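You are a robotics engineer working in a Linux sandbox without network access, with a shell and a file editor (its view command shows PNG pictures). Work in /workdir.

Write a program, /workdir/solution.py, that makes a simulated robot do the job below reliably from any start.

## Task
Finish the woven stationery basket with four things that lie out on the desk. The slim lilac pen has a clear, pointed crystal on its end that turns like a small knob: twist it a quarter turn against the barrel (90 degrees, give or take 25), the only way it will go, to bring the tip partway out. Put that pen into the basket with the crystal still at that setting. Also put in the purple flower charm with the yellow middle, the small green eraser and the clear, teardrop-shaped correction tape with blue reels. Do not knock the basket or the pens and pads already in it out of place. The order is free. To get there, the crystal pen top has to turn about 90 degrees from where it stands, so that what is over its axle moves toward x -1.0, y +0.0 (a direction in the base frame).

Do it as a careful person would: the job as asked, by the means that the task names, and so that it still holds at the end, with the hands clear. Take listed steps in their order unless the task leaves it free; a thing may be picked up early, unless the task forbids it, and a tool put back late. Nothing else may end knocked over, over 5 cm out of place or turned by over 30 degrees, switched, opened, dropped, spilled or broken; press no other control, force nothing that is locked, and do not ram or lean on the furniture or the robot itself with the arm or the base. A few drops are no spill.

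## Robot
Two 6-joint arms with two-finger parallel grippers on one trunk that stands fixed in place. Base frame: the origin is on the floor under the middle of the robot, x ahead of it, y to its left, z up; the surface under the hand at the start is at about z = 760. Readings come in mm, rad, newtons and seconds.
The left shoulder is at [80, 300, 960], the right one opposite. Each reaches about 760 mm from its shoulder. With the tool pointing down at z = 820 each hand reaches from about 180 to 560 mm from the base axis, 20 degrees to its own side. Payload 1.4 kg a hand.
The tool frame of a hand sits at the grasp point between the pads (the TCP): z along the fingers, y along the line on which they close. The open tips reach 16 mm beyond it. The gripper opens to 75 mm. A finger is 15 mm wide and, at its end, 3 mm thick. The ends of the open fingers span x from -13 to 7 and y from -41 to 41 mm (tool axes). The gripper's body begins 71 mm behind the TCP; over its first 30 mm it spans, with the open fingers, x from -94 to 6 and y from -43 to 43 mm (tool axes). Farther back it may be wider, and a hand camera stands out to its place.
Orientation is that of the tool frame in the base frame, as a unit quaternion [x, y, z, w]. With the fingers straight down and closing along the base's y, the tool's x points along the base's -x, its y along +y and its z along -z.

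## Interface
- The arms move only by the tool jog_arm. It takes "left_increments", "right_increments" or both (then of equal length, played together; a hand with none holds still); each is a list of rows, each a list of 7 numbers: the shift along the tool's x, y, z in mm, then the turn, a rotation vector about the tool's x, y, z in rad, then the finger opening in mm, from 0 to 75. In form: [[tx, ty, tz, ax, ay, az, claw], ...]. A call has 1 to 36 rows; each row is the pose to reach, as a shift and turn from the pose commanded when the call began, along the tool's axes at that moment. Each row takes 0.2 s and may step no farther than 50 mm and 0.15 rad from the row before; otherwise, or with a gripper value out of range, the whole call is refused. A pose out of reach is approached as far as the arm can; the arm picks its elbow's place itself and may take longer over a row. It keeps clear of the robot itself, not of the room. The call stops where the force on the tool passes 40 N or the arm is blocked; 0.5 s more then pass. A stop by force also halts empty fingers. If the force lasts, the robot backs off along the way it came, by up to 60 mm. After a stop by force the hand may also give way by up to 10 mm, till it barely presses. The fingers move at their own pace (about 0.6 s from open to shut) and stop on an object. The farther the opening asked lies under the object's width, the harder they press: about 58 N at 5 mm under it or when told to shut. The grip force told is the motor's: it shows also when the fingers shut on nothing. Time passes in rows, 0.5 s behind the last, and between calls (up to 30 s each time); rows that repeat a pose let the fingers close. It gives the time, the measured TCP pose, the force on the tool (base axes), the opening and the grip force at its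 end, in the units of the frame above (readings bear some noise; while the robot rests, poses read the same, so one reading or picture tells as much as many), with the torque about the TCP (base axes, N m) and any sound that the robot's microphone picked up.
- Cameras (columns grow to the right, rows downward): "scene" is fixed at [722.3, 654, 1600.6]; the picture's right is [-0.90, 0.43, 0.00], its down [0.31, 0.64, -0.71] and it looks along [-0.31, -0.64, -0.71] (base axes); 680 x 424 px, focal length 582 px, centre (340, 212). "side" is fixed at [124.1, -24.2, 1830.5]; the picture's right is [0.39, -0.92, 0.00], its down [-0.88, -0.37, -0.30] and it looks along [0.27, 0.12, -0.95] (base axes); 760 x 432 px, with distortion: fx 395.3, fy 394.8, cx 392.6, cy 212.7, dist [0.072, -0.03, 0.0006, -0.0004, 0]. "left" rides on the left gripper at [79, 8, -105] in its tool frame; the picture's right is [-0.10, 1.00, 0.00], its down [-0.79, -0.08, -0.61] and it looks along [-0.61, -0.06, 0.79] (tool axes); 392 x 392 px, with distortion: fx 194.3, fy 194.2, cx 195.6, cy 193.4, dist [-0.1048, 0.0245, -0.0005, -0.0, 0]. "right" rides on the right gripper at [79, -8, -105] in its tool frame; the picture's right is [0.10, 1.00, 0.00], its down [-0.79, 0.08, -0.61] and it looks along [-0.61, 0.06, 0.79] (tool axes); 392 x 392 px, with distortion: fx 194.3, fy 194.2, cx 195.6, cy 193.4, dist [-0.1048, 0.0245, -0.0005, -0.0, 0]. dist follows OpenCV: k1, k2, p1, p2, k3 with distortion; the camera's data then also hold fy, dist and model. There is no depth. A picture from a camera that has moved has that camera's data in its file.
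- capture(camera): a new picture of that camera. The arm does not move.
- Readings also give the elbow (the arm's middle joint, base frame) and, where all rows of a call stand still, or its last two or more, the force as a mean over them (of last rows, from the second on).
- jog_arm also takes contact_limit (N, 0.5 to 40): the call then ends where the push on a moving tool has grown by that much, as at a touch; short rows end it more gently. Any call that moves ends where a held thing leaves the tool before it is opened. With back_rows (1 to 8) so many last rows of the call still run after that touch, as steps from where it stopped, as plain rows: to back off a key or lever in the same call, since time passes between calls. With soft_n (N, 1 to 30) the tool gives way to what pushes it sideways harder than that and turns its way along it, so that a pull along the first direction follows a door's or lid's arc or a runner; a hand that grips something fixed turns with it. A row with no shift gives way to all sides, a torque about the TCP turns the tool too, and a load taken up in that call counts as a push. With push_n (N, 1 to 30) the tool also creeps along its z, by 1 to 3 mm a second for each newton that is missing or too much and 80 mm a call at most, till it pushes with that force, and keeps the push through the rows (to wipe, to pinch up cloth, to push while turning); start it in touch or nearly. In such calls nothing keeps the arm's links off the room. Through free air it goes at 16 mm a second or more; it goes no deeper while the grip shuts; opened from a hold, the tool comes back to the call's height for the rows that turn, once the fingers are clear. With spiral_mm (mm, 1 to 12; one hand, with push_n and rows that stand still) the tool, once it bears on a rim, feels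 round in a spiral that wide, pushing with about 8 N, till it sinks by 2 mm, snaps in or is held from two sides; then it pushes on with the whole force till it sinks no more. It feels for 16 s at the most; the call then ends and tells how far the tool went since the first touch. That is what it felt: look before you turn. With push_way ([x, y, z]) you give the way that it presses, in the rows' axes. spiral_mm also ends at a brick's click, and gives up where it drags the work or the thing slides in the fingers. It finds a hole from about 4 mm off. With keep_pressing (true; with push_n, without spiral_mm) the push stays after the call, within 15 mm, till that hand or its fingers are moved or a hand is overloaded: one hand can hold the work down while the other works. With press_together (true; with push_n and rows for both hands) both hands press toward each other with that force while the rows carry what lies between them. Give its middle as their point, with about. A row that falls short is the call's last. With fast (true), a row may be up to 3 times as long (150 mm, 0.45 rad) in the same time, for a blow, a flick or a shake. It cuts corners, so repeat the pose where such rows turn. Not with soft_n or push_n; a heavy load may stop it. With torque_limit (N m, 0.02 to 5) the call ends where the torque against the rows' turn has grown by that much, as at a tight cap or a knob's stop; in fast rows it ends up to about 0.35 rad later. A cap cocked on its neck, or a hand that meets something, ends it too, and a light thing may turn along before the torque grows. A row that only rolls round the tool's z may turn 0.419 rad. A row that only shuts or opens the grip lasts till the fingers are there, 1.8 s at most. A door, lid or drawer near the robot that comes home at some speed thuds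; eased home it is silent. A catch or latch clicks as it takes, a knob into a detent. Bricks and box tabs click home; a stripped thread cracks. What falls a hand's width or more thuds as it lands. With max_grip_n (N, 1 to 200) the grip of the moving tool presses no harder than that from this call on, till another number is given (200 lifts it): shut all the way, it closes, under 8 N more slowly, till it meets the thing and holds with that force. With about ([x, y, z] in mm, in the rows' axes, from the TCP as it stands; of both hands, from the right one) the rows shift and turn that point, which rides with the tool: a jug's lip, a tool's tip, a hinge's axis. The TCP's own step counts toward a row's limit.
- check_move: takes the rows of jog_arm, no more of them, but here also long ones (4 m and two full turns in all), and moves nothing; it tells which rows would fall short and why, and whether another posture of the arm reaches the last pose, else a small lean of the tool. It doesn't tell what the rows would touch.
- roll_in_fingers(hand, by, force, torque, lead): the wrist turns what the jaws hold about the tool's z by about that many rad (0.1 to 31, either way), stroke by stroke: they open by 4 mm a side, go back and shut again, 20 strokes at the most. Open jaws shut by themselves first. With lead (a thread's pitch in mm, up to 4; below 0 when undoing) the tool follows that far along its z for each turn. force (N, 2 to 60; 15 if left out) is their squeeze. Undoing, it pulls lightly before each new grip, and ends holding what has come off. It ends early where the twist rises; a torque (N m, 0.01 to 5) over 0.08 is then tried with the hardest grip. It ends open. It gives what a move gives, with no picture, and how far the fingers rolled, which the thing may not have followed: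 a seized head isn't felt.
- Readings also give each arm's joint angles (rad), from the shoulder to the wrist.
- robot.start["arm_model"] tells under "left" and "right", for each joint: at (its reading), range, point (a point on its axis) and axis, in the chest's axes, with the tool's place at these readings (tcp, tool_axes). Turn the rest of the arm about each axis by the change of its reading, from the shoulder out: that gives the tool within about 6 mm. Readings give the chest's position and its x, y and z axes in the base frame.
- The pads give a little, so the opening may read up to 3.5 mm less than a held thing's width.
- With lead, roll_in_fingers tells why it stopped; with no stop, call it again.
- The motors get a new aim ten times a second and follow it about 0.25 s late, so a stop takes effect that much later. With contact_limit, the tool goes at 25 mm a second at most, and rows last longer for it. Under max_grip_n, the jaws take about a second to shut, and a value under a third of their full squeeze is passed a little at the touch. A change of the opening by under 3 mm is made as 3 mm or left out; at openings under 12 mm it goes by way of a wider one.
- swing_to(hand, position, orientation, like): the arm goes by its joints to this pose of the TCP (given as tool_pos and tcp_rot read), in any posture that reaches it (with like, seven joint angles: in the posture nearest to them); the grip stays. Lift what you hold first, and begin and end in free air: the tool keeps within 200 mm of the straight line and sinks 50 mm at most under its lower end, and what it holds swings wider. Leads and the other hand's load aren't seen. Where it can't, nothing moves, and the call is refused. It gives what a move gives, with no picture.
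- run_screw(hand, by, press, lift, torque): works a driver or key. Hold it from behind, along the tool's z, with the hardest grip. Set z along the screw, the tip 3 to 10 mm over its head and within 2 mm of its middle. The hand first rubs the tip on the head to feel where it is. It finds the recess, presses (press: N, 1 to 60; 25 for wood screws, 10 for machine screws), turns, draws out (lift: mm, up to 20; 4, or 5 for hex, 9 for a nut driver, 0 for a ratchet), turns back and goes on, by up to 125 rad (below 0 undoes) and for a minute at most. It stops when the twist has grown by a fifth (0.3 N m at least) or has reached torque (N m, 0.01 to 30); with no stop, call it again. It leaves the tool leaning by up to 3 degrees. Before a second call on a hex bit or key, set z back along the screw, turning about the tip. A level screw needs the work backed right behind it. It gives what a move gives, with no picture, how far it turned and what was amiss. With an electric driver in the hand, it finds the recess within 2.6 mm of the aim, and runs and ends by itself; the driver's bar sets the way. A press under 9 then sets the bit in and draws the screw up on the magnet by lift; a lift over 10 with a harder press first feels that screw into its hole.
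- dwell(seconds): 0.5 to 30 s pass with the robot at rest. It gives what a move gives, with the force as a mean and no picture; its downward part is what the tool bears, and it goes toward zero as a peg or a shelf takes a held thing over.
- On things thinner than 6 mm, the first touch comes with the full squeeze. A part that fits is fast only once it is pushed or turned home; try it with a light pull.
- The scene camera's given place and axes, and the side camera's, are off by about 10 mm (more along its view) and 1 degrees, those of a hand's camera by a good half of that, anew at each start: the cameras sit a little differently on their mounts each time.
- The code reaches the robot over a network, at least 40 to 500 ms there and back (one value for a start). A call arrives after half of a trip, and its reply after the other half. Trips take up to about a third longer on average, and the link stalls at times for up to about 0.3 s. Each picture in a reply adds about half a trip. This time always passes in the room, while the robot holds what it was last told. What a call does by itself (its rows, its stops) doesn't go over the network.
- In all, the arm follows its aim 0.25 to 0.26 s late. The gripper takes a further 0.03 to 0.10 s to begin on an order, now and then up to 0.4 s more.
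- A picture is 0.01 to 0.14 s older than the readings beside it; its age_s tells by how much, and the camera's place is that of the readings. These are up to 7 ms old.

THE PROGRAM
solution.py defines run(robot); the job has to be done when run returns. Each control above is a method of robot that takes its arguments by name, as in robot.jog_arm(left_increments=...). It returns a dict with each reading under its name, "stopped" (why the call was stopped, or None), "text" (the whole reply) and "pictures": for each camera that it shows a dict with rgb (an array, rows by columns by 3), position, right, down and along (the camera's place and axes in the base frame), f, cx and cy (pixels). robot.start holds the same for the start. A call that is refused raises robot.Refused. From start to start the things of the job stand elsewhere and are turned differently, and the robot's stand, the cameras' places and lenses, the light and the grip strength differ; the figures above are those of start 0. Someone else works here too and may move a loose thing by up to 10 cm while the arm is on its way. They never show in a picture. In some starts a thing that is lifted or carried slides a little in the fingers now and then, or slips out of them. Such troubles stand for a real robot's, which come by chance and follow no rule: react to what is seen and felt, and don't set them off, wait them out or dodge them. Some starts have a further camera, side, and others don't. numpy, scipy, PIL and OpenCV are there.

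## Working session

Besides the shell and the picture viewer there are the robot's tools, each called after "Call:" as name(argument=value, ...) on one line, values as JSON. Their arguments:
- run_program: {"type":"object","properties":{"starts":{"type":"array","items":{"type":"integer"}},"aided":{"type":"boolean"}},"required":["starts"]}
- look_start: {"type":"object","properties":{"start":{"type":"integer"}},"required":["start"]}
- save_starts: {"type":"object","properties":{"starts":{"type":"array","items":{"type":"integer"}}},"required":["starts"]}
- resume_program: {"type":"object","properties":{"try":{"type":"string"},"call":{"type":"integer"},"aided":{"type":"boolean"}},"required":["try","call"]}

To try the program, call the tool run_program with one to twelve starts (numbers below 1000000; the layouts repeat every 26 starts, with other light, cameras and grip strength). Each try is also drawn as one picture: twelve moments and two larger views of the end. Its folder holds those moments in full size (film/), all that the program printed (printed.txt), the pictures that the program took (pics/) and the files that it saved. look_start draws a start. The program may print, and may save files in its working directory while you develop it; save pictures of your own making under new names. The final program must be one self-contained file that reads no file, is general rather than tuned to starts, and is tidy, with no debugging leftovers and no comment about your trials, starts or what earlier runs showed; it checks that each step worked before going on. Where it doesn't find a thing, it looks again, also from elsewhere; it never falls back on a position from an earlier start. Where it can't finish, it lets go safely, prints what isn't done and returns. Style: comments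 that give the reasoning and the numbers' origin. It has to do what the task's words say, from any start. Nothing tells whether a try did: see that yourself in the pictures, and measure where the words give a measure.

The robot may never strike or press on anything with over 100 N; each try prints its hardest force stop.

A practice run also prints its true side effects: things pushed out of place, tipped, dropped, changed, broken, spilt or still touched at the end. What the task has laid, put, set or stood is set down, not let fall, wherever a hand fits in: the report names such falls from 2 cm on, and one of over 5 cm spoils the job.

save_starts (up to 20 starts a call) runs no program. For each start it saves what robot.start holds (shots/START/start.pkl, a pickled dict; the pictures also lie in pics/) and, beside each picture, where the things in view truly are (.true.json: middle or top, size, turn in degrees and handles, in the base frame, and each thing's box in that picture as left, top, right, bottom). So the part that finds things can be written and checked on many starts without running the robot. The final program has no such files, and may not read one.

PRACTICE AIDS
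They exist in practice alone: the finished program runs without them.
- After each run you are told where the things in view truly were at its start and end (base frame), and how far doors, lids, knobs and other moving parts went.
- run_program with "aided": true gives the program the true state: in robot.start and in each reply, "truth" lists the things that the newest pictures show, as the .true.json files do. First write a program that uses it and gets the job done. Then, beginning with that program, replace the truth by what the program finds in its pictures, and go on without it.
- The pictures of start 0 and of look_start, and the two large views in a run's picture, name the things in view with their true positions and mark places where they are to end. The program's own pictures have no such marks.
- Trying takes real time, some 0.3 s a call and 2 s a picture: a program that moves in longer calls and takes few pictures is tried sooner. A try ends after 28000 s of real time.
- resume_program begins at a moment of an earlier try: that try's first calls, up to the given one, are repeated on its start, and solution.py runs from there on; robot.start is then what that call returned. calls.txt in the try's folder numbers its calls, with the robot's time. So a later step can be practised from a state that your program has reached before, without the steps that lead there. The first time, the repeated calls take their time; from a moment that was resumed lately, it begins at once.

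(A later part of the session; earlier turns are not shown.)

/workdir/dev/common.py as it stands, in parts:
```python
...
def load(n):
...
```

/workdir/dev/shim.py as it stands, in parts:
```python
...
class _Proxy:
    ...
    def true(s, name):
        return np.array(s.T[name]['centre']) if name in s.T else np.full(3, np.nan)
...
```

```bash
cd /workdir; cat dev/p4_job.py
```

```text
# ----------------------------------------------------------------- the job

class Job:
    def __init__(self, robot):
        self.robot = robot
        self.arms = [Arm(robot, "left"), Arm(robot, "right")]
        self.basket = None
        self.misses = []  # where a thing seemed to be, but could not be taken
        self.stowed = set()  # what has last left a hand over the basket
        self.turned = 0.0  # how far the crystal has been turned
        self.source = None  # the tool pose at which the held thing was taken

    # -- getting about

    def travel(self, arm, goal, gap=25.0):
        """Go to these joint angles, arching over the basket as far as needed."""
        share = np.linspace(0, 1, 41)[1:, None]
        for arch in np.arange(0, 0.8, 0.05):
            path = arm.aim + share * (goal - arm.aim)
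            path[:-1, 1] -= arch * np.sin(np.pi * share[:-1, 0]) ** 0.7
            if self.basket is None:
                break
            room = self.basket.clearance(*arm.pose(path), arm.hull())
            if room.min() >= min(gap, room[0], room[-1]) - 2:
                break
        else:
            raise Trouble("there is no clear way past the basket")
        arm.follow(path, np.zeros(6))

    def park(self, arm):
        self.travel(arm, arm.home)

    def above(self, arm, p, R, height):
        """Joints for hovering over a grasp, leaning outward where reach demands it."""
        across = turn(UP, arm.bearing(p)) @ (0, -1, 0)
        q = arm.joints(p + height * UP, turn(across, np.radians(range(0, 50, 3))) @ R)
        fits = np.flatnonzero(arm.slack(q) > 0.03)
        if not len(fits):
            raise Trouble("there is no room above the grasp")
        return q[fits[0]]

    # -- looking

    def prepare(self):
        """Find the basket, and each hand camera's true place on its gripper."""
        for arm in self.arms:
            self.park(arm)
        places = [fit_basket(View(self.robot.capture(camera="scene")["pictures"]["scene"]))]
        for arm in self.arms:
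            pictures = [self.robot.start["pictures"][arm.side]]
            for azimuth in (-0.1, -0.45, -0.7):
                self.travel(arm, arm.stance(azimuth * arm.sign, 430, 1000, 0.45))
                pictures.append(arm.picture())
            # In the mean of several pictures the background blurs and the fingers stay sharp.
            mean = View(pictures[-1])
            mean.tints = np.mean([View(picture).tints for picture in pictures], 0)
            arm.camera_shift, contrast = fit_fingers(mean, arm.p, arm.R)
            fits = [fit_basket(View(picture, arm.camera_shift)) for picture in pictures[1:]]
            print(arm.side, 'shift', arm.camera_shift, round(contrast, 2), fits)  #DEV
            fits = [fit for fit in fits if fit is not None]
            places.append(np.median(fits, 0) if fits else None)
            self.park(arm)
        places = [place for place in places if place is not None]
        if not places:
            raise Trouble("the basket is not to be seen")
        self.basket = Basket(np.mean(places, 0))
        print('basket', self.basket.middle, places, 'true', DEV.true('woven basket'))  #DEV

    def sweep(self, arms, rings):
        """Views of the desk from rings of (radius, tilt, first azimuth) about each shoulder."""
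        for (radius, tilt, first), arm in product(rings, arms):
            for azimuth in first - 0.43 * np.arange(4):
                self.travel(arm, arm.stance(azimuth * arm.sign, radius, 940, tilt))
                yield arm, arm.look()
            self.park(arm)

    def search(self, name):
        """Sweep the desk until the thing is seen clearly. Returns the best sighting, or None."""
        arms = self.arms if name in ("charm", "eraser") else self.arms[::-1]
        best, least = None, 3 * CLEAR
        for arm, view in self.sweep(arms, ((330, 0.1, 0.45), (220, 0.0, 0.65), (430, 0.3, 0.55))):
            seen = find(view, name, self.basket.middle, arm.p, 330)
            if seen: print('search', name, arm.side, round(seen.misfit, 2), seen.grip)  #DEV
            if seen and seen.misfit < LIKELY:
                doubt = seen.misfit + CLEAR * sum(np.linalg.norm(seen.grip - miss) < 40 for miss in self.misses)
                if doubt < least:
                    best, least = seen, doubt
            if least < CLEAR:
                self.park(arm)
                break
        return best

    def left_out(self):
        """The things that are still to be seen on the desk."""
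        names = set()
        for arm, view in self.sweep(self.arms, ((350, 0.15, 0.45),)):
            for name in THINGS:
                seen = find(view, name, self.basket.middle, arm.p, 330)
                if seen and seen.misfit < 0.45: print('left out', name, arm.side, round(seen.misfit, 2), seen.grip)  #DEV
                if seen and seen.misfit < CLEAR:
                    names.add(name)
        return names

    # -- taking from the desk

    def plan_grasp(self, arm, name, seen):
        """The cost and the tool pose of the best grasp with this arm, or None."""
        thing, best = THINGS[name], None
        hull = hand_points(thing.opening)
        for way, lean in product(range(thing.ways), np.radians(range(-40, 41, 10))):
            x = turn(UP, 2 * np.pi * way / thing.ways) @ seen.axis
            # Leaning about the closing line keeps both tips on the desk.
            R = frame(-UP, x) @ turn(np.array([0.0, 1.0, 0.0]), lean)
            p = seen.grip + 2 * UP - R @ (0, 0, TIPS - 2)
            slack = arm.slack(arm.joints(p + np.outer((-10, 25), UP), R)).min()
            if slack < 0.04 or self.basket.clearance(p, R, hull) < -3:
                continue
            cost = 3 * abs(lean) + max(0.5 - slack, 0)
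            if best is None or cost < best[0]:
                best = cost, p, R
        return best

    def choose_arm(self, name, seen):
        """The arm with the easiest grasp and the shortest reach into the basket."""
        costs = {arm: plan[0] + np.linalg.norm(arm.shoulder - self.basket.middle) / 100
                 for arm in self.arms if (plan := self.plan_grasp(arm, name, seen))}
        if not costs:
            self.misses.append(seen.grip)
            raise Trouble(f"the {name} lies where neither hand can take it")
        return min(costs, key=costs.get)

    def aim_at(self, arm, name, seen):
        """Bring the open fingers just over the thing, looking after every move.

        The arm's readings are off by a centimetre, but camera and fingers are
        off together, so the error shrinks as the fingers close in.
        """
        height = 85
        for _ in range(8):
            plan = self.plan_grasp(arm, name, seen)
            if plan is None:
                raise Trouble(f"the {name} is out of the {arm.side} arm's reach")
            _, p, R = plan
            off = np.linalg.norm((arm.p - p)[:2])
            if height == 22 and off < 3:
                return seen, p, R
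            height = 22 if off < 30 else 85
            if height == 22:
                arm.slide(p + height * UP, R)
                arm.settle()
            else:
                self.travel(arm, self.above(arm, p, R, height))
            expected = seen.grip
            seen = find(arm.look(), name, self.basket.middle, expected, 200)
            print('look', name, height, seen and round(seen.misfit, 2), 'off', None if seen is None else (seen.grip - arm.p) @ arm.R)  #DEV
            if seen is None or seen.misfit > LIKELY:
                self.misses.append(expected)
                raise Trouble(f"the {name} is not where it was seen")
        raise Trouble(f"the hand does not come to rest over the {name}")

    def pick(self, arm, name, seen):
        thing = THINGS[name]
        arm.grip(75)
        seen, p, R = self.aim_at(arm, name, seen)
        arm.grip(thing.opening)
        arm.touch_down()
        print('touched', arm.p, (seen.grip - arm.p) @ arm.R)  #DEV
        arm.grip(0, thing.squeeze)
        print('gripped', arm.width, arm.p)  #DEV
        if abs(arm.width - thing.width) > 0.2 * thing.width + 1:
            raise Trouble(f"the fingers did not close properly on the {name}")
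        self.stowed.discard(name)
        self.source = p, R
        arm.held, arm.load = name, np.outer(np.linspace(*thing.ends, 5), seen.axis @ R) + (0, 0, 10)
        arm.shift(45 * UP)
        arm.sync()
        arm.look()  #DEV
        print('lifted', arm.width, arm.p, DEV.held(arm))  #DEV

    def lay(self, arm, p, R):
        """Set the held thing down on the desk."""
        self.travel(arm, self.above(arm, p, R, 45))
        arm.slide(p + 15 * UP, R)
        arm.touch_down()
        arm.release(THINGS[arm.held].opening)
        arm.shift(45 * UP)

    # -- turning the crystal

    def present(self, holder):
        """Hold the pen up, crystal toward the other hand. Returns crystal, axis, holder's z."""
        # Steep and leaning to the other side, it leaves both wrists far from
        # their limits, and the open desk lies under it and behind it in the views.
        axis = Rotation.from_euler("ZY", [-105 * holder.sign, 27], degrees=True).apply(UP)
        crystal = np.array([self.basket.middle[0] - 360, 30.0 * holder.sign, 940.0])
        fingers = unit(axis * axis[2] - UP)
        facing = np.sign(holder.load[-1, 0])  # +1 with the crystal on the camera's side
        tcp = crystal - (CRYSTAL_AT - PEN_GRIP) * axis - 12 * fingers
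        self.travel(holder, holder.joints(tcp, frame(fingers, facing * axis)))
        holder.settle()
        shaft = find_shaft(holder.look(), holder.p + holder.R @ (65, 0, 12), holder.R[:, 0])
        if shaft is None:
            raise Trouble("the pen does not show in the hand")
        reach = (shaft[0] - holder.p) @ holder.R[:, 0]
        grip = LILAC_END - reach if facing > 0 else reach
        print('presented', holder.side, facing, 'grip', grip, DEV.held(holder))  #DEV
        if not 20 < grip < BARREL_END - 15:  # a pad is 15 mm wide
            raise Trouble("the pen is not held by its barrel")
        return crystal + (PEN_GRIP - grip) * axis, axis, fingers

    def twist(self, holder):
        twister = self.arms[holder is self.arms[0]]
        crystal, axis, fingers = self.present(holder)

        def rolled(roll):
            return frame(-axis, turn(-axis, roll) @ fingers)

        # The pen is located by the twisting hand's own camera, rolled round it.
        twister.grip(75)
        self.travel(twister, twister.joints(crystal + 90 * axis, rolled(0)))
        for standoff, rolls in ((45, (-60, 0, 60)), (12, (70, 0, -70))):
            views = []
            for roll in np.radians(rolls):
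                twister.slide(crystal + standoff * axis, rolled(roll))
                twister.settle()
                views.append(twister.look())
            found = locate_crystal(views, crystal, axis)
            if found is None:
                raise Trouble("the crystal cannot be made out")
            print('pen at', found[0] - crystal, np.degrees(found[1] - axis), 'vs true', (found[0] - DEV.crystal()[0]) @ rolled(0))  #DEV
            crystal, axis = found

        def clasp(roll):
            """The tool pose with the middle of the pads on the crystal."""
            return crystal + rolled(roll) @ (3, 0, 0), rolled(roll)

        # The six-sided crystal lay on a flat, so there are flats 30 degrees round.
        first = np.radians(30)
        twister.slide(*clasp(first))
        twister.settle()
        print('before', DEV.crystal())  #DEV
        twister.grip(25)
        twister.grip(0, 20)
        print('closed', twister.width, DEV.crystal())  #DEV
        # The crystal turns anticlockwise seen from its point; 4 degrees go into play.
        angle = QUARTER_TURN - self.turned + np.radians(4)
        for roll in np.linspace(first, first - angle, 5)[1:]:
            if not 8.5 < twister.width < 17:  # the crystal is 13 to 16 across, the shaft 8
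                raise Trouble("the fingers do not have the crystal")
            before = twister.R
            try:
                twister.slide(*clasp(roll), step=10)
            finally:
                self.turned += Rotation.from_matrix(twister.R @ before.T).as_rotvec() @ axis
            print('twisted', round(np.degrees(self.turned)), twister.width, DEV.crystal())  #DEV
        twister.grip(50)
        twister.shift(70 * axis)
        self.park(twister)

    # -- setting down in the basket

    def plan_drop(self, arm, name, load):
        """The joints, the spot and the height of the lowest release over the contents."""
        hull = np.vstack([hand_points(THINGS[name].width + 12), load])
        rolls = [side * roll for side in (1, -1) for roll in range(60, 111, 10)]
        angles = np.radians(list(product((-25, -12, 0, 12, 25), range(115, 161, 4), rolls)))
        R = Rotation.from_euler("ZYZ", angles + (arm.bearing(self.basket.middle), 0, 0)).as_matrix()
        best = None
        for dx, dy in product(range(-70, 11, 10), range(-60, 61, 15)):
            spot = self.basket.middle + (dx, dy, 0)
            p = spot - R @ (0, 0, 10)
            p[:, 2] -= self.basket.clearance(p, R, hull)
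            q = arm.joints(p, R)
            height = (p + R @ (0, 0, 10))[:, 2] - CONTENTS_Z
            cost = height + 0.04 * np.hypot(dx + 25, dy - 20)
            cost[arm.slack(q) < 0.08] = np.inf
            i = cost.argmin()
            if best is None or cost[i] < best[0]:
                best = cost[i], q[i], spot, height[i]
        return best[1:]

    def place(self, arm):
        name = arm.held
        q, spot, height = self.plan_drop(arm, name, arm.load)
        print('drop', name, arm.side, spot - self.basket.middle, round(height), np.degrees(q))  #DEV
        lift = np.array([0.0, -1.0, 0.0, 0.0, 0.0, 0.0])  # raises the hand 700 mm to the rad
        self.travel(arm, q + 0.15 * lift)
        arm.settle()
        arm.look()  #DEV
        arm.follow(np.linspace(arm.aim, q + 0.02 * lift, 10), step=12)
        print('low', arm.p, arm.p - arm.pose(arm.aim)[0], DEV.held(arm))  #DEV
        arm.touch_down()
        print('touched', arm.p, arm.p - arm.pose(q)[0], DEV.held(arm))  #DEV
        if arm.p[2] > max(arm.pose(q)[0][2] + 18, CONTENTS_Z + 45):
            arm.follow(np.linspace(arm.aim, q + 0.15 * lift, 10))
            raise Trouble(f"the {name} does not get down into the basket")
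        arm.sync()
        DEV.z0 = DEV.thing(name)  #DEV
        arm.release(arm.width + 12)
        self.stowed.add(name)
        # It slides off the lower finger, and so comes to lie a little farther on.
        self.basket.spots.append(arm.p + 25 * arm.R[:, 2])
        arm.shift(-35 * arm.R[:, 2] + 25 * UP, step=8)
        print('PLACED', name, arm.side, 'planned', round(height), 'moved', DEV.thing(name) - DEV.z0, 'rel', DEV.thing(name) - DEV.true('woven basket'))  #DEV
        arm.follow(np.linspace(arm.aim, arm.aim + 0.13 * lift, 10))
        self.park(arm)

    # -- the whole

    def recover(self):
        """Free both hands and park them; the empty one first, as it may be at the crystal."""
        for arm in sorted(self.arms, key=lambda arm: arm.held is not None):
            arm.sync()
            if arm.held and arm.width > SHUT:
                self.lay(arm, *self.source)
            elif np.abs(arm.q - arm.home).max() > 0.1:
                if arm.held and np.linalg.norm((arm.p - self.basket.middle)[:2]) < FOOT_RADIUS:
                    self.stowed.add(arm.held)
                arm.release(arm.width + 20)
                arm.back_off()
            self.park(arm)

    def attempt(self, step, *arguments):
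        """Do a step, and again after each trouble. Returns its result, or None."""
        troubled = False
        for _ in range(ATTEMPTS):
            try:
                if troubled:
                    self.recover()
                return step(*arguments)
            except (Trouble, self.robot.Refused) as trouble:
                print(f"Trying again: {trouble}.")
                troubled = True

    def stow(self, name):
        seen = self.search(name)
        if seen is None:
            if name in self.stowed:
                return
            raise Trouble(f"the {name} is not to be seen on the desk")
        arm = self.choose_arm(name, seen)
        self.pick(arm, name, seen)
        if name == "pen" and self.turned < QUARTER_TURN - TURN_SLACK:
            self.twist(arm)
        self.place(arm)


def run(robot):
    job = Job(robot)
    job.attempt(job.prepare)
    if job.basket is None:
        print("Nothing is done: the basket was not found.")
        return
    to_do = set(THINGS)
    for _ in range(2):
        # The pen goes last, so that nothing set down after it pushes at the crystal.
        for name in sorted(to_do, key=("charm", "tape", "eraser", "pen").index):
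            job.attempt(job.stow, name)
        job.attempt(job.recover)
        to_do = job.attempt(job.left_out) or set()
        if not to_do:
            break
    for name in sorted(to_do | set(THINGS) - job.stowed):
        print(f"Not done: the {name} is not in the basket.")
    if abs(job.turned - QUARTER_TURN) > TURN_SLACK:
        print("Not done: the crystal is not at a quarter turn.")
```

```bash
cd /workdir; ls runs | tail -30; cat dev/common.py; cat dev/ev.py; ls dev; cat runs/014_start0/printed.txt | head -80
```

```text
003_start0
004_start0
005_start13
006_start13
007_start13
008_start1
009_start2
009_start3
009_start4
009_start5
009_start6
009_start7
009_start8
009_start9
010_start2
011_start2
012_start2
012_start3
012_start4
013_start0
013_start10
013_start13
013_start3
014_start0
014_start1
014_start17
014_start25
import pickle, json, glob, os, numpy as np, cv2
def load(n):
    s=pickle.load(open(f'/workdir/shots/{n}/start.pkl','rb'))
    T={}
    for f in glob.glob(f'/workdir/shots/{n}/pics/*.true.json'):
        cam=os.path.basename(f).split('_')[1].split('.')[0]
        for t in json.load(open(f))['things']:
            d=T.setdefault(t['name'],dict(t,boxes={}))
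            if 'box' in t: d['boxes'][cam]=t['box']
    return s,T
def save(name,rgb):
    cv2.imwrite('/workdir/view/'+name,cv2.cvtColor(rgb,cv2.COLOR_RGB2BGR))
def project(p,X):
    X=np.asarray(X,float)-p['position']
    z=X@p['along'];x=X@p['right']/z;y=X@p['down']/z
    if 'dist' in p:
        k1,k2,p1,p2,k3=p['dist'];r2=x*x+y*y;g=1+k1*r2+k2*r2*r2+k3*r2**3
        x,y=x*g+2*p1*x*y+p2*(r2+2*x*x),y*g+p1*(r2+2*y*y)+2*p2*x*y
    return np.stack([p['f']*x+p['cx'],p.get('fy',p['f'])*y+p['cy']],-1)
def topdown(p,x0,x1,y0,y1,z,res=1.0):
    xs=np.arange(x1,x0,-res);ys=np.arange(y1,y0,-res)
    X,Y=np.meshgrid(xs,ys,indexing='ij')
    uv=project(p,np.stack([X,Y,np.full_like(X,z)],-1)).astype(np.float32)
    return cv2.remap(p['rgb'],uv[...,0]-0.5,uv[...,1]-0.5,cv2.INTER_CUBIC)
def sheet(ims,name,cols=4,scale=1.25,labels=None):
    out=[]
    for i,im in enumerate(ims):
        im=cv2.resize(im,None,fx=scale,fy=scale,interpolation=cv2.INTER_CUBIC) if scale!=1 else im.copy()
        cv2.putText(im,str(labels[i] if labels else i),(4,16),0,0.5,(255,255,0),1); out.append(im)
    H=max(i.shape[0] for i in out);W=max(i.shape[1] for i in out)
    out=[np.pad(i,((0,H-i.shape[0]),(0,W-i.shape[1]),(0,0))) for i in out]
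    while len(out)%cols: out.append(out[0]*0)
    save(name,np.vstack([np.hstack(out[i:i+cols]) for i in range(0,len(out),cols)]))
def rays(p,uv):
    K=np.array([[p['f'],0,p['cx']],[0,p.get('fy',p['f']),p['cy']],[0,0,1]])
    n=cv2.undistortPointsIter(np.asarray(uv,float).reshape(-1,1,2),K,np.asarray(p.get('dist',np.zeros(5)),float),None,None,(3,30,1e-9)).reshape(-1,2)
    return n[:,:1]*p['right']+n[:,1:]*p['down']+p['along']
def caps(run):
    """captures of a run: (call index, tag, camera, picture dict, reply)"""
    d=glob.glob(f'/workdir/runs/{run}_start*')[0] if not os.path.isdir(str(run)) else run
    L=pickle.load(open(d+'/log.pkl','rb'));out=[]
    for i,(name,kw,r,tag) in enumerate(L):
        for c,p in r['pictures'].items():
            f=f'{d}/pics/{i:03d}_{c}.png'
            if os.path.exists(f): out.append((i,tag,c,dict(p,rgb=cv2.imread(f)[...,::-1].copy()),r))
    return out
def caps(run):
    d=glob.glob(f'/workdir/runs/{int(run):03d}_start*')[0]
    L=pickle.load(open(d+'/log.pkl','rb'));out=[]
    files=sorted(glob.glob(d+'/pics/*.png'),key=lambda f:int(os.path.basename(f).split('_')[0]))
    later=[f for f in files if not os.path.basename(f).startswith('000')]
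    for i,(name,kw,r,tag) in enumerate(L):
        for c,p in r['pictures'].items():
            f=f'{d}/pics/000_{c}.png' if i==0 else later.pop(0)
            assert f.endswith(c+'.png')
            out.append((i,tag,c,dict(p,rgb=cv2.imread(f)[...,::-1].copy()),r))
    return out
def caps(d):
    """d like '009_start2'"""
    d='/workdir/runs/'+d if '_' in str(d) else glob.glob(f'/workdir/runs/{int(d):03d}_start*')[0]
    L=pickle.load(open(d+'/log.pkl','rb'));out=[]
    files=sorted(glob.glob(d+'/pics/*.png'),key=lambda f:int(os.path.basename(f).split('_')[0]))
    later=[f for f in files if not os.path.basename(f).startswith('000')]
    for i,(name,kw,r,tag) in enumerate(L):
        for c,p in r['pictures'].items():
            f=f'{d}/pics/000_{c}.png' if i==0 else later.pop(0)
            assert f.endswith(c+'.png')
            out.append((i,tag,c,dict(p,rgb=cv2.imread(f)[...,::-1].copy()),r))
    return out
DATA=['008_start1']+[f'009_start{i}' for i in range(2,10)]
def calview(d,c):
    from see import View
    from scipy.spatial.transform import Rotation
    x=pickle.load(open('/workdir/dev/shift.pkl','rb'))[d,c[2]]
    v=View(c[3]);v.position=v.position+Rotation.from_quat(c[4][c[2]+'_tcp_rot']).as_matrix()@x
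    return v
import sys; sys.path.insert(0,'/workdir/dev'); sys.path.insert(0,'/workdir')
from common import *
import re
from scipy.spatial.transform import Rotation as Ro
np.set_printoptions(precision=2,suppress=True,linewidth=200)
TN={'pen': 'lilac crystal pen', 'tape': 'correction tape supply reel', 'eraser': 'marbled eraser', 'charm': 'flower charm'}
def items(d):
    """survey and hover pictures of an aided run with the state then"""
    txt=open(f'/workdir/runs/{d}/printed.txt').read()
    sh={s:np.array(re.search(s+r' shift \[(.*?)\]',txt).group(1).split(),float) for s in ('left','right')}
    basket=np.array(re.search(r'^basket \[(.*?)\]',txt,re.M).group(1).split(),float)
    L=pickle.load(open(f'/workdir/runs/{d}/log.pkl','rb'));T={};Ts=[]
    for l in L:
        T=dict(T);T.update({t['name']:t for t in l[2].get('truth',[])});Ts.append(T)
    for i,tag,cam,pic,r in caps(d):
        if any(k in tag for k in ('search','left_out','aim_at','pick')):
            yield dict(d=d,i=i,tag=tag,cam=cam,pic=pic,shift=sh[cam],basket=basket,p=np.array(r[cam+'_tool_pos']),R=Ro.from_quat(r[cam+'_tcp_rot']).as_matrix(),T=Ts[i])
base.py
build.sh
collect.py
common.py
core0.py
ev.py
fingers.pkl
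joff.pkl
kin.py
p1_base.py
p2_see.py
p3_arm.py
p4_job.py
place_opt.py
place_opt2.py
see.py
shift.pkl
shim.py
t1.py
t10.py
t11.py
t12.py
t13.py
t14.py
t15.py
t16.py
t17.py
t18.py
t19.py
t2.py
t20.py
t21.py
t3.py
t4.py
t5.py
t6.py
t7.py
t8.py
t9.py
left shift [ 2.8 -4.5 -6.5] 0.63 [array([711.5,  39. , 828. ]), array([698. ,  43.5, 828. ]), array([687.5,  30. , 828. ])]
right shift [ 1.5 -2.7 -1. ] 0.7 [array([695.,  39., 828.]), array([695.,  39., 828.]), array([698.,  39., 828.])]
basket [688.5  34.  828. ] [array([672.5,  24. , 828. ]), array([698.,  39., 828.]), array([695.,  39., 828.])] true [683.  45. 809.]
search charm left 0.07 [312.8 328.4 760. ]
look charm 85 0.02 off [-5.4 -8.9 99.7]
look charm 22 0.17 off [-62.2   5.6  36.9]
look charm 85 0.01 off [-8.4  0.4 97. ]
look charm 22 0.03 off [-0.1 -3.5 37.7]
look charm 22 0.03 off [-0.4  0.2 37.1]
touched [310.7 256.5 779. ] [-0.2 -0.6 19. ]
gripped 46.2 [309.  256.8 777.8]
lifted 46.2 [305.8 257.9 817.9] #43 true [309. 259. 806.] in tool [ 0.6  3.5 11.9] 
drop charm left [-60.  15.   0.] 17 [-25.1  74.8  14.5  67.5  -9.4  80.9]
low [628.1  48.5 816.3] [-0.3 -2.4 -0.1] #49 true [629.  50. 799.] in tool [ 5.4 -6.2 15.3] 
touched [628.   49.4 802.3] [ 2.3 -2.7 -2.2] #50 true [630.  52. 787.] in tool [ 6.3 -4.7 13.5] 
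PLACED charm left planned 17 moved [ 1.  0. -4.] rel [-52.   7. -26.]
search tape right 0.12 [ 397.1 -196.2  760. ]
look tape 85 0.07 off [ 32.    6.2 106. ]
look tape 85 0.01 off [  2.    0.5 103.1]
look tape 22 0.07 off [ 3.1 -1.5 38.5]
look tape 22 0.06 off [-0.4  0.7 37.2]
touched [ 387.2 -163.7  775. ] [ 1.1 -2.  15. ]
gripped 29.5 [ 387.7 -163.5  774.9]
lifted 29.5 [ 381.1 -165.2  806.1] #75 true [ 380. -167.  796.] in tool [-0.7 -1.8 10.1] 
drop tape right [-60. -15.   0.] 18 [25.3 76.4 15.5 55.2  1.5 67.8]
low [625.8  18.8 816.9] [-0.6  1.1  0.3] #80 true [629.  16. 802.] in tool [-1.3 -8.  13.2] 
touched [632.8  25.2 803.9] [ 9.1  8.8 -0.2] #81 true [636.  23. 790.] in tool [-1.1 -7.7 12.1] 
PLACED tape right planned 18 moved [ 1. -3. -6.] rel [-45. -25. -25.]
search eraser left 0.05 [240. 313. 760.]
look eraser 85 0.05 off [ -7.5 -11.  100.9]
look eraser 22 0.05 off [ 1.5 -3.6 38.8]
look eraser 22 0.04 off [-0.2  0.8 36.8]
touched [233.1 299.4 787.2] [ 1.4 -1.5 27.2]
gripped 0.0 [232.  299.4 786.4]
Trying again: the fingers did not close properly on the eraser.
search eraser left 0.06 [237.1 312.  760. ]
look eraser 85 0.05 off [ -7.1 -11.7 100.9]
look eraser 22 0.05 off [ 1.6 -3.4 38. ]
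look eraser 22 0.04 off [ 0.4 -0.1 38.4]
touched [231.5 297.7 789. ] [ 2.3 -2.7 29. ]
gripped 0.0 [230.2 298.1 787.5]
Trying again: the fingers did not close properly on the eraser.
search eraser left 0.06 [237.  312.1 760. ]
look eraser 85 0.05 off [ -7.7 -11.5 101.1]
look eraser 22 0.05 off [ 1.1 -3.  38.2]
look eraser 22 0.04 off [ 0.6  0.4 38.3]
touched [231.7 297.8 788.6] [ 2.8 -2.7 28.5]
gripped 0.0 [230.  297.9 787.5]
Trying again: the fingers did not close properly on the eraser.
search eraser left 0.05 [237.3 312.5 760. ]
look eraser 85 0.05 off [ -7.9 -11.9 101.1]
look eraser 22 0.05 off [ 1.6 -3.4 37.6]
look eraser 22 0.04 off [ 1.  -0.3 38.1]
touched [231.  296.8 789. ] [ 2.8 -1.8 28.9]
gripped 0.0 [230.2 297.2 788.1]
Trying again: the fingers did not close properly on the eraser.
search eraser left 0.05 [237.4 312.3 760. ]
look eraser 85 0.05 off [ -7.1 -11.7 101.8]
look eraser 22 0.04 off [ 1.5 -3.7 38.5]
look eraser 22 0.04 off [ 0.9 -0.1 38.4]
touched [231.6 298.  789.2] [ 2.7 -2.4 29.1]
gripped 0.0 [230.3 298.  788. ]
Trying again: the fingers did not close properly on the eraser.
search eraser left 0.05 [237.5 312.1 760. ]
look eraser 85 0.05 off [ -7.  -11.6 100.1]
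look eraser 22 0.04 off [ 1.1 -3.1 38.5]
look eraser 22 0.04 off [ 0.6  0.2 38. ]
touched [229.8 297.9 788.5] [ 1.4 -1.2 28.5]
gripped 0.0 [228.2 298.3 786.9]
Trying again: the fingers did not close properly on the eraser.
search pen right 0.49 [338.2 -59.7 760. ]
search pen right 0.06 [336.4 -27.2 760. ]
look pen 85 0.05 off [-22.9 -10.7  92.3]
look pen 22 0.08 off [ 0.  -2.3 34.7]
touched [326.8 -52.3 779.2] [ 2.5 -3.9 19.2]
gripped 6.2 [330.4 -53.3 778.9]
lifted 6.2 [324.6 -44.1 802.5] #340 true [331. -15. 787.] in tool [28.4  7.8 16.2] 
presented left -1.0 grip 58.00734522434297 #343 true [345.  86. 824.] in tool [20.8  2.4 12.4] 
   residuals [0.6491671875830914, 0.9770532872510413, 0.3925189958484704]
pen at [ 3.4 11.   0.9] [-0.1  2.8  1.3] vs true [-4.8  0.9 -2.3]
```

```bash
cd /workdir; ls shots | head -40; python - <<'E'
import json,glob
d=json.load(open(sorted(glob.glob('shots/1/pics/*scene.true.json'))[0]))
for t in (d if isinstance(d,list) else d.get('things',d)):
    print(t)
E
```

```text
0
1
10
11
12
13
14
15
16
17
18
19
2
20
21
22
23
24
25
3
4
5
6
7
8
9
{'name': 'lilac crystal pen', 'centre': [380.0, -123.0, 764.0], 'size': [7.0, 7.0, 81.0], 'yaw': 0.0, 'tilt': 89, 'foot_top_z': [760.0, 769.0], 'box': [321, 249, 352, 270]}
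{'name': 'crystal pen top', 'centre': [381.0, -211.0, 766.0], 'moves': 'turns', 'axis': [0.0, -1.0, 0.02], 'pivot': [380.0, -150.0, 765.0], 'now': 0.0, 'shut_open': [0.0, 180.0], 'box': [294, 232, 322, 252]}
{'name': 'woven basket', 'centre': [733.0, -55.0, 809.0], 'size': [411.0, 393.0, 98.0], 'yaw': -90.0, 'tilt': 0, 'foot_top_z': [760.0, 858.0], 'handles': [[848.0, -232.0, 852.0], [835.0, 133.0, 842.0]], 'box': [83, 267, 320, 424]}
{'name': 'flower charm', 'centre': [346.0, 139.0, 766.0], 'size': [48.0, 45.0, 12.0], 'yaw': -50.0, 'tilt': 0, 'foot_top_z': [760.0, 772.0], 'box': [442, 307, 469, 328]}
{'name': 'marbled eraser', 'centre': [368.0, 222.0, 765.0], 'size': [27.0, 39.0, 10.0], 'yaw': -150.0, 'tilt': 0, 'foot_top_z': [760.0, 770.0], 'box': [477, 340, 502, 357]}
{'name': 'correction tape', 'centre': [378.0, -339.0, 766.0], 'size': [31.0, 68.0, 12.0], 'yaw': 71.0, 'tilt': 0, 'foot_top_z': [760.0, 772.0], 'box': [253, 211, 284, 224]}
{'name': 'correction tape takeup reel', 'centre': [376.0, -338.0, 765.0], 'moves': 'turns', 'axis': [0.0, 0.0, 1.0], 'pivot': [376.0, -338.0, 766.0], 'now': -0.0, 'shut_open': [0.0, 360.0], 'box': [266, 213, 273, 220]}
{'name': 'correction tape supply reel', 'centre': [394.0, -345.0, 765.0], 'moves': 'turns', 'axis': [0.0, 0.0, 1.0], 'pivot': [394.0, -345.0, 766.0], 'now': -0.0, 'shut_open': [0.0, 360.0], 'box': [255, 214, 267, 223]}
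{'name': 'order pad', 'centre': [635.0, 290.0, 764.0], 'size': [105.0, 148.0, 8.0], 'yaw': -86.0, 'tilt': 0, 'foot_top_z': [760.0, 768.0]}
{'name': 'cream note card', 'centre': [590.0, 440.0, 761.0], 'size': [100.0, 75.0, 1.0], 'yaw': -90.0, 'tilt': 0, 'foot_top_z': [760.0, 761.0]}
{'name': 'floral pocket mirror', 'centre': [591.0, 105.0, 765.0], 'size': [85.0, 56.0, 9.0], 'yaw': -130.0, 'tilt': 0, 'foot_top_z': [760.0, 769.0], 'box': [323, 361, 364, 409]}
{'name': 'long marker cap', 'centre': [621.0, -118.0, 775.0], 'size': [12.0, 12.0, 29.0], 'yaw': 83.0, 'tilt': 90, 'foot_top_z': [769.0, 781.0], 'box': [230, 310, 247, 321]}
{'name': 'white pencil', 'centre': [675.0, -113.0, 774.0], 'size': [9.0, 9.0, 159.0], 'yaw': 83.0, 'tilt': 90, 'foot_top_z': [769.0, 778.0], 'box': [169, 311, 257, 356]}
{'name': 'green note card', 'centre': [690.0, 440.0, 761.0], 'size': [100.0, 75.0, 1.0], 'yaw': -90.0, 'tilt': 0, 'foot_top_z': [760.0, 761.0]}
{'name': 'black twin marker', 'centre': [686.0, -126.0, 775.0], 'size': [11.0, 11.0, 158.0], 'yaw': 83.0, 'tilt': 90, 'foot_top_z': [770.0, 781.0], 'box': [168, 317, 233, 352]}
{'name': 'paper flower', 'centre': [640.0, 535.0, 760.0], 'size': [36.0, 31.0, 1.0], 'yaw': -80.0, 'tilt': 0, 'foot_top_z': [760.0, 761.0]}
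```

```bash
cd /workdir; cat > dev/t22.py <<'E'
import pickle,glob,numpy as np,os
np.set_printoptions(precision=1,suppress=True,linewidth=200)
for d in sorted(glob.glob('runs/01[234]_*')):
    L=pickle.load(open(d+'/log.pkl','rb'))
    for i,(n,kw,r,tag) in enumerate(L):
        if n=='jog_arm' and 'push_n' in kw:
            s='left' if 'left_increments' in kw else 'right'
            p0=np.array(L[i-1][2][s+'_tool_pos']);p=np.array(r[s+'_tool_pos'])
            sh=np.array([80,300 if s=='left' else -300])
            print(os.path.basename(d),i,s[0],tag.split('>')[-4][:6],'r',round(np.linalg.norm(p[:2]-sh)),'z',p0[2],p[2],'d',p-p0,'F0',np.array(L[i-1][2][s+'_force']),'F',np.array(r[s+'_force']),'t',round(r['time_s']-L[i-1][2]['time_s'],1),len(kw[s+'_increments']))
E
python dev/t22.py | awk 'NR%1==0' | cut -c1-190 | head -70; python - <<'E'
import pickle
L=pickle.load(open('/workdir/runs/014_start0/log.pkl','rb'))
for i,(n,kw,r,tag) in enumerate(L):
    if n=='jog_arm' and 'push_n' in kw and i>80:
        print(i,r['text']);break
E
```

```text
012_start2 36 r pick r 333 z 797.6 777.3 d [  4.3   4.1 -20.3] F0 [ 0.1 -0.2 -0.6] F [-1.5  0.2  3.8] t 3.6 14
012_start2 87 r place r 671 z 812.5 809.9 d [ 9.2  3.7 -2.6] F0 [-1.9 -1.3  1.4] F [-8.3 -4.3  5.1] t 3.6 14
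012_start3 36 r pick r 336 z 797.8 775.6 d [  3.    2.2 -22.2] F0 [-3.5 -1.8  1.4] F [-1.2 -0.1  4.1] t 3.4 14
012_start3 89 r place r 684 z 828.5 800.8 d [  3.9   1.7 -27.7] F0 [-5.7 -1.7  0.6] F [-5.1 -1.7  2.6] t 3.5 14
012_start4 31 r pick r 360 z 798.1 777.1 d [  0.5   0.3 -21. ] F0 [-0.2  0.   0.4] F [-0.6 -1.2  5.5] t 3.7 14
012_start4 78 r place r 737 z 820.9 791.6 d [  3.9   1.7 -29.3] F0 [-1.8 -1.8  1.3] F [ 5.7  2.2 -1.2] t 3.8 14
013_start0 31 r pick r 336 z 796.5 775.0 d [  0.7   0.1 -21.5] F0 [-1.9 -0.3  1.4] F [-1.3 -1.1  4.2] t 3.6 14
013_start0 40 r place r 675 z 829.2 812.7 d [  5.9   3.4 -16.5] F0 [1.6 0.3 1.1] F [-8.2 -4.   4.7] t 3.6 14
013_start0 75 l pick r 154 z 797.8 786.7 d [  0.7   0.  -11.1] F0 [0.7 0.3 0.1] F [0.4 0.2 1.6] t 3.5 14
013_start0 83 l place r 615 z 816.3 808.1 d [ 2.6 -3.4 -8.2] F0 [ 4.9 -2.8  2.1] F [-8.9  4.   3. ] t 3.5 14
013_start0 101 l pick r 225 z 797.3 779.5 d [ -0.4  -0.1 -17.8] F0 [-0.1  0.3  1.2] F [0.2 0.  1.6] t 3.5 14
013_start0 110 l place r 642 z 823.8 812.9 d [  7.6  -2.3 -10.9] F0 [-8.5  3.6  0.6] F [ 2.  -1.1  4.7] t 3.5 14
013_start0 137 l pick r 444 z 795.5 779.3 d [  1.8  -3.3 -16.2] F0 [ 1.9 -4.7 -0.5] F [ 0.5 -0.4  4.4] t 3.5 14
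013_start0 187 l place r 670 z 822.2 812.2 d [ 10.8  -4.1 -10. ] F0 [-4.5  1.9  2.5] F [ 5.7 -2.4  3.1] t 3.5 14
013_start10 30 r pick r 437 z 798.4 774.5 d [  4.2  -0.3 -23.9] F0 [-6.   0.6  0.8] F [ 1.1 -1.1  4.8] t 3.6 14
013_start10 39 r place r 700 z 833.9 816.6 d [  5.1   3.2 -17.3] F0 [-10.   -4.4   0.7] F [-12.6  -6.7   4.2] t 3.8 14
013_start10 76 l pick r 214 z 797.8 782.9 d [  0.5   0.1 -14.9] F0 [ 0.6 -1.3  1.6] F [-0.1  0.8  2.3] t 3.6 14
013_start10 85 l place r 676 z 829.5 798.2 d [  2.1  -0.9 -31.3] F0 [-4.7  1.5  1.9] F [-5.2  2.9  0.6] t 3.5 14
013_start10 106 l pick r 306 z 797.3 774.0 d [  1.4  -0.2 -23.3] F0 [ 0.4 -0.4  1.6] F [-1.2 -0.7  4.2] t 3.5 14
013_start10 114 l place r 722 z 828.5 811.0 d [  6.1  -2.6 -17.5] F0 [ 1.3 -1.3  0. ] F [-9.2  3.9  4.1] t 3.5 14
013_start10 135 l pick r 468 z 797.1 777.5 d [  0.   -0.9 -19.6] F0 [ 0.4 -0.3  1.2] F [ 0.7 -0.7  3.5] t 3.6 14
013_start10 190 l place r 726 z 813.5 806.9 d [ 9.2 -4.3 -6.6] F0 [-2.1  0.5  0.7] F [-8.7  4.5  4.8] t 3.5 14
013_start13 58 r pick r 151 z 798.5 788.2 d [  1.5   0.7 -10.3] F0 [-2.5 -0.7 -0.1] F [ 0.5 -0.1  1.7] t 3.5 14
013_start13 67 r place r 588 z 810.5 803.1 d [ 3.4  5.8 -7.4] F0 [-8.5 -4.7  0. ] F [-3.1 -0.7  3.4] t 3.4 14
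013_start13 84 l pick r 315 z 798.6 776.1 d [  0.2   0.  -22.5] F0 [-0.2 -0.3  1.6] F [-1.4 -0.4  4.1] t 3.6 14
013_start13 93 l place r 580 z 809.7 799.2 d [  3.5  -1.9 -10.5] F0 [-5.6  3.6 -0.3] F [ 2.2 -2.6  4.9] t 3.6 14
013_start13 118 r pick r 521 z 802.0 782.6 d [  2.3   3.9 -19.4] F0 [ 1.1  1.1 -0.8] F [2.9 5.7 4.5] t 3.5 14
013_start13 148 r pick r 360 z 797.6 779.6 d [  1.2   2.4 -18. ] F0 [-1.7 -3.3  0.8] F [-0.6  1.   4.4] t 3.4 14
013_start13 155 r place r 536 z 817.3 808.5 d [ 0.5  0.  -8.8] F0 [ 1.  -0.2  1.6] F [4.3 3.2 3.9] t 3.5 14
013_start13 174 r pick r 263 z 797.6 779.2 d [  1.9   2.3 -18.4] F0 [0.7 0.6 0.4] F [-0.2 -0.6  1.1] t 3.5 14
013_start13 218 r place r 632 z 811.3 790.5 d [  6.2   2.5 -20.8] F0 [ 3.  -0.4  1.2] F [-0.5  0.8  3.2] t 3.5 14
013_start3 30 r pick r 396 z 797.6 776.0 d [  0.6  -0.5 -21.6] F0 [-0.8 -0.8  1.2] F [-0.3 -0.2  4.1] t 3.5 14
013_start3 39 r place r 645 z 817.6 803.9 d [  5.    6.9 -13.7] F0 [-12.2  -3.6   1.3] F [6.1 3.5 3.3] t 3.7 14
013_start3 66 l pick r 445 z 797.1 777.2 d [  3.8   0.4 -19.9] F0 [2.1 0.5 0.1] F [-0.6  0.2  3.7] t 3.4 14
013_start3 76 l place r 701 z 831.6 797.1 d [  2.3  -1.  -34.5] F0 [-9.8  5.   1.3] F [-2.1  1.3  1.7] t 3.4 14
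013_start3 99 r pick r 413 z 796.3 777.0 d [  1.5   2.6 -19.3] F0 [-3.  -3.3  0.5] F [-0.2  0.1  4.7] t 3.4 14
013_start3 106 r place r 688 z 828.4 815.7 d [  7.6   2.4 -12.7] F0 [-2.5 -2.1  0.4] F [-2.7 -0.9  3.5] t 3.5 14
013_start3 125 r pick r 330 z 796.0 775.4 d [  0.6   0.4 -20.6] F0 [-0.7 -1.2  2. ] F [-0.7 -0.6  4.5] t 3.4 14
013_start3 175 r place r 717 z 815.9 799.5 d [  6.4   2.4 -16.4] F0 [ 0.1 -1.   1.9] F [-3.8 -0.8  3.7] t 3.5 14
014_start0 39 l pick r 235 z 796.2 779.0 d [  2.2  -0.2 -17.2] F0 [ 1.5 -0.1 -0.1] F [0.7 0.5 2.3] t 3.5 14
014_start0 50 l place r 603 z 816.3 802.3 d [ -0.1   0.9 -14. ] F0 [-7.   3.3  0.2] F [ 8.6 -3.8  3.4] t 3.5 14
014_start0 71 r pick r 336 z 797.1 775.0 d [  2.7   0.6 -22.1] F0 [-1.2 -1.3  0.9] F [-0.8 -1.4  4.8] t 3.5 14
014_start0 81 r place r 641 z 816.9 803.9 d [  7.    6.4 -13. ] F0 [0.5 0.2 0.6] F [7.4 3.1 4.3] t 3.5 14
014_start0 118 l pick r 153 z 797.0 787.2 d [ 2.4 -0.4 -9.8] F0 [ 0.9 -1.2 -0.7] F [-0.9 -1.2  1.6] t 3.5 14
014_start0 158 l pick r 152 z 798.2 789.0 d [ 3.  -0.9 -9.2] F0 [ 1.6  0.1 -0.8] F [ 0.3 -0.3  1.4] t 3.5 14
014_start0 198 l pick r 152 z 798.5 788.6 d [ 2.5 -0.2 -9.9] F0 [ 1.8 -0.4 -0.4] F [ 0.2 -1.3  1.3] t 3.5 14
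014_start0 238 l pick r 151 z 798.7 789.0 d [ 1.3 -0.3 -9.7] F0 [ 1.7  0.  -0.1] F [-0.4  0.6  1.4] t 3.6 14
014_start0 278 l pick r 152 z 798.7 789.2 d [ 2.4 -0.6 -9.5] F0 [ 2.  -0.9 -0.2] F [-0.8 -0.4  1.3] t 3.8 14
014_start0 318 l pick r 150 z 798.1 788.5 d [ 2.  -0.1 -9.6] F0 [ 0.3 -0.1 -0.8] F [ 1.1 -0.7  1.9] t 3.6 14
014_start0 336 l pick r 430 z 794.7 779.2 d [  1.4  -2.1 -15.5] F0 [ 2.4 -1.6 -0.1] F [-0.1  0.   4.3] t 3.5 14
014_start0 387 l place r 618 z 826.2 807.9 d [  4.2  -1.5 -18.3] F0 [ 2.7 -1.2  1.5] F [ 1.5 -0.6  3.6] t 3.5 14
014_start1 37 r pick r 524 z 798.4 779.2 d [  3.1   4.9 -19.2] F0 [-1.  -1.3 -0.7] F [-1.1 -1.2  3.4] t 3.4 14
014_start1 44 r lay r 521 z 789.3 779.3 d [  2.3   3.2 -10. ] F0 [ 2.7  3.9 -0.2] F [1.2 1.  5.4] t 3.3 14
014_start1 62 r pick r 523 z 785.6 779.9 d [ 0.8  0.7 -5.7] F0 [4.2 4.  0. ] F [5.5 6.4 5.1] t 3.4 14
014_start1 70 r lay r 518 z 786.9 781.6 d [ 0.9  2.  -5.3] F0 [ 2.1  3.9 -0.8] F [3.5 6.7 5. ] t 3.3 14
014_start1 95 r pick r 520 z 798.0 780.4 d [  0.1   0.4 -17.6] F0 [0.7 1.2 0.8] F [0.8 0.4 5.1] t 3.4 14
014_start1 106 r place r 676 z 845.1 808.6 d [  1.6   1.  -36.5] F0 [-10.8  -2.6   1.1] F [4.2 1.8 1.2] t 3.4 14
014_start1 122 r pick r 318 z 797.7 775.4 d [  0.7   0.2 -22.3] F0 [-1.4 -0.4  1.7] F [-2.1 -0.6  3.6] t 3.4 14
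014_start1 133 r place r 663 z 817.3 803.5 d [  4.7   8.5 -13.8] F0 [-5.8 -2.9  1.4] F [-0.6 -0.2  4. ] t 3.3 14
014_start1 149 l pick r 295 z 797.6 775.7 d [  1.3  -0.6 -21.9] F0 [-2.3 -0.1  0.8] F [-1.  -0.7  3.6] t 3.3 14
014_start1 160 l place r 710 z 852.8 814.7 d [ -0.1   0.  -38.1] F0 [-5.3  3.2  0.9] F [-3.   1.   1.7] t 3.4 14
014_start17 37 l pick r 309 z 797.4 780.0 d [  4.   -2.4 -17.4] F0 [ 2.3 -1.7 -1.2] F [-0.3  0.5  2.4] t 3.6 14
014_start17 51 l lay r 308 z 794.5 779.3 d [ -0.3  -0.5 -15.2] F0 [-0.3 -0.5  1.4] F [-0.6  0.   5.5] t 3.7 14
014_start17 121 l pick r 312 z 797.7 782.0 d [  4.4  -2.9 -15.7] F0 [ 1.7 -0.7 -1.2] F [ 0.6 -0.1  5. ] t 3.6 14
014_start17 138 l lay r 310 z 793.9 782.7 d [  0.4  -0.2 -11.2] F0 [-0.2  0.   1.7] F [-0.2  0.7  5.4] t 3.7 14
014_start17 161 l pick r 319 z 798.5 782.0 d [  3.5  -2.3 -16.5] F0 [ 1.2 -1.1 -1.3] F [0.3 0.6 4.8] t 3.7 14
014_start17 176 l lay r 313 z 793.9 781.1 d [  0.6  -0.9 -12.8] F0 [0.6 1.5 1.6] F [-1.1  0.   5.5] t 3.6 14
014_start17 243 l pick r 316 z 796.7 782.1 d [  0.3  -0.9 -14.6] F0 [-1.1  0.7  1.3] F [-0.3  0.4  5.2] t 3.6 14
014_start17 270 r pick r 471 z 797.0 778.3 d [  6.7  -0.3 -18.7] F0 [ 3.7 -1.  -1.2] F [ 1.8 -0.7  3.7] t 3.7 14
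014_start17 281 r place r 662 z 905.3 905.4 d [0.1 0.1 0.1] F0 [-3.1 -1.  -1.4] F [-3.5 -0.2 -1.1] t 1.0 14
81 time_s: 134.6
left_tool_pos: [333.7, 398.9, 938.0]
left_tcp_rot: [-0.171, 0.985, -0.001, -0.002]
left_force: [2.2, 0.8, 0.3]
left_mean force: [1.95, 0.71, 0.05]
left_torque: [-0.03, -0.05, 0.04]
left_grip_width: 58.2
left_gripper_force: 0.1
left_joint angles: [-0.347, 0.257, 0.0, 1.702, 1.189, 1.569, -0.003]
left_elbow: [142.1, 330.0, 1215.0]
right_tool_pos: [632.8, 25.2, 803.9]
right_tcp_rot: [0.338, 0.887, 0.244, 0.201]
right_force: [7.4, 3.1, 4.3]
right_mean force: [3.81, 1.29, 3.02]
right_torque: [-0.05, 0.13, 0.05]
right_grip_width: 29.5
right_gripper_force: 22.1
right_joint angles: [0.443, 1.326, 0.0, 0.56, 0.614, 1.525, 1.185]
right_elbow: [310.0, -182.0, 1024.0]
right joints allow a turn about the tool's z of: [0.873, -0.175]
chest position: [-0.2, -0.0, 960.0]
chest axes: [[1.0, 0.0, 0.0001], [0.0, 1.0, 0.0], [-0.0001, 0.0, 1.0]]
```

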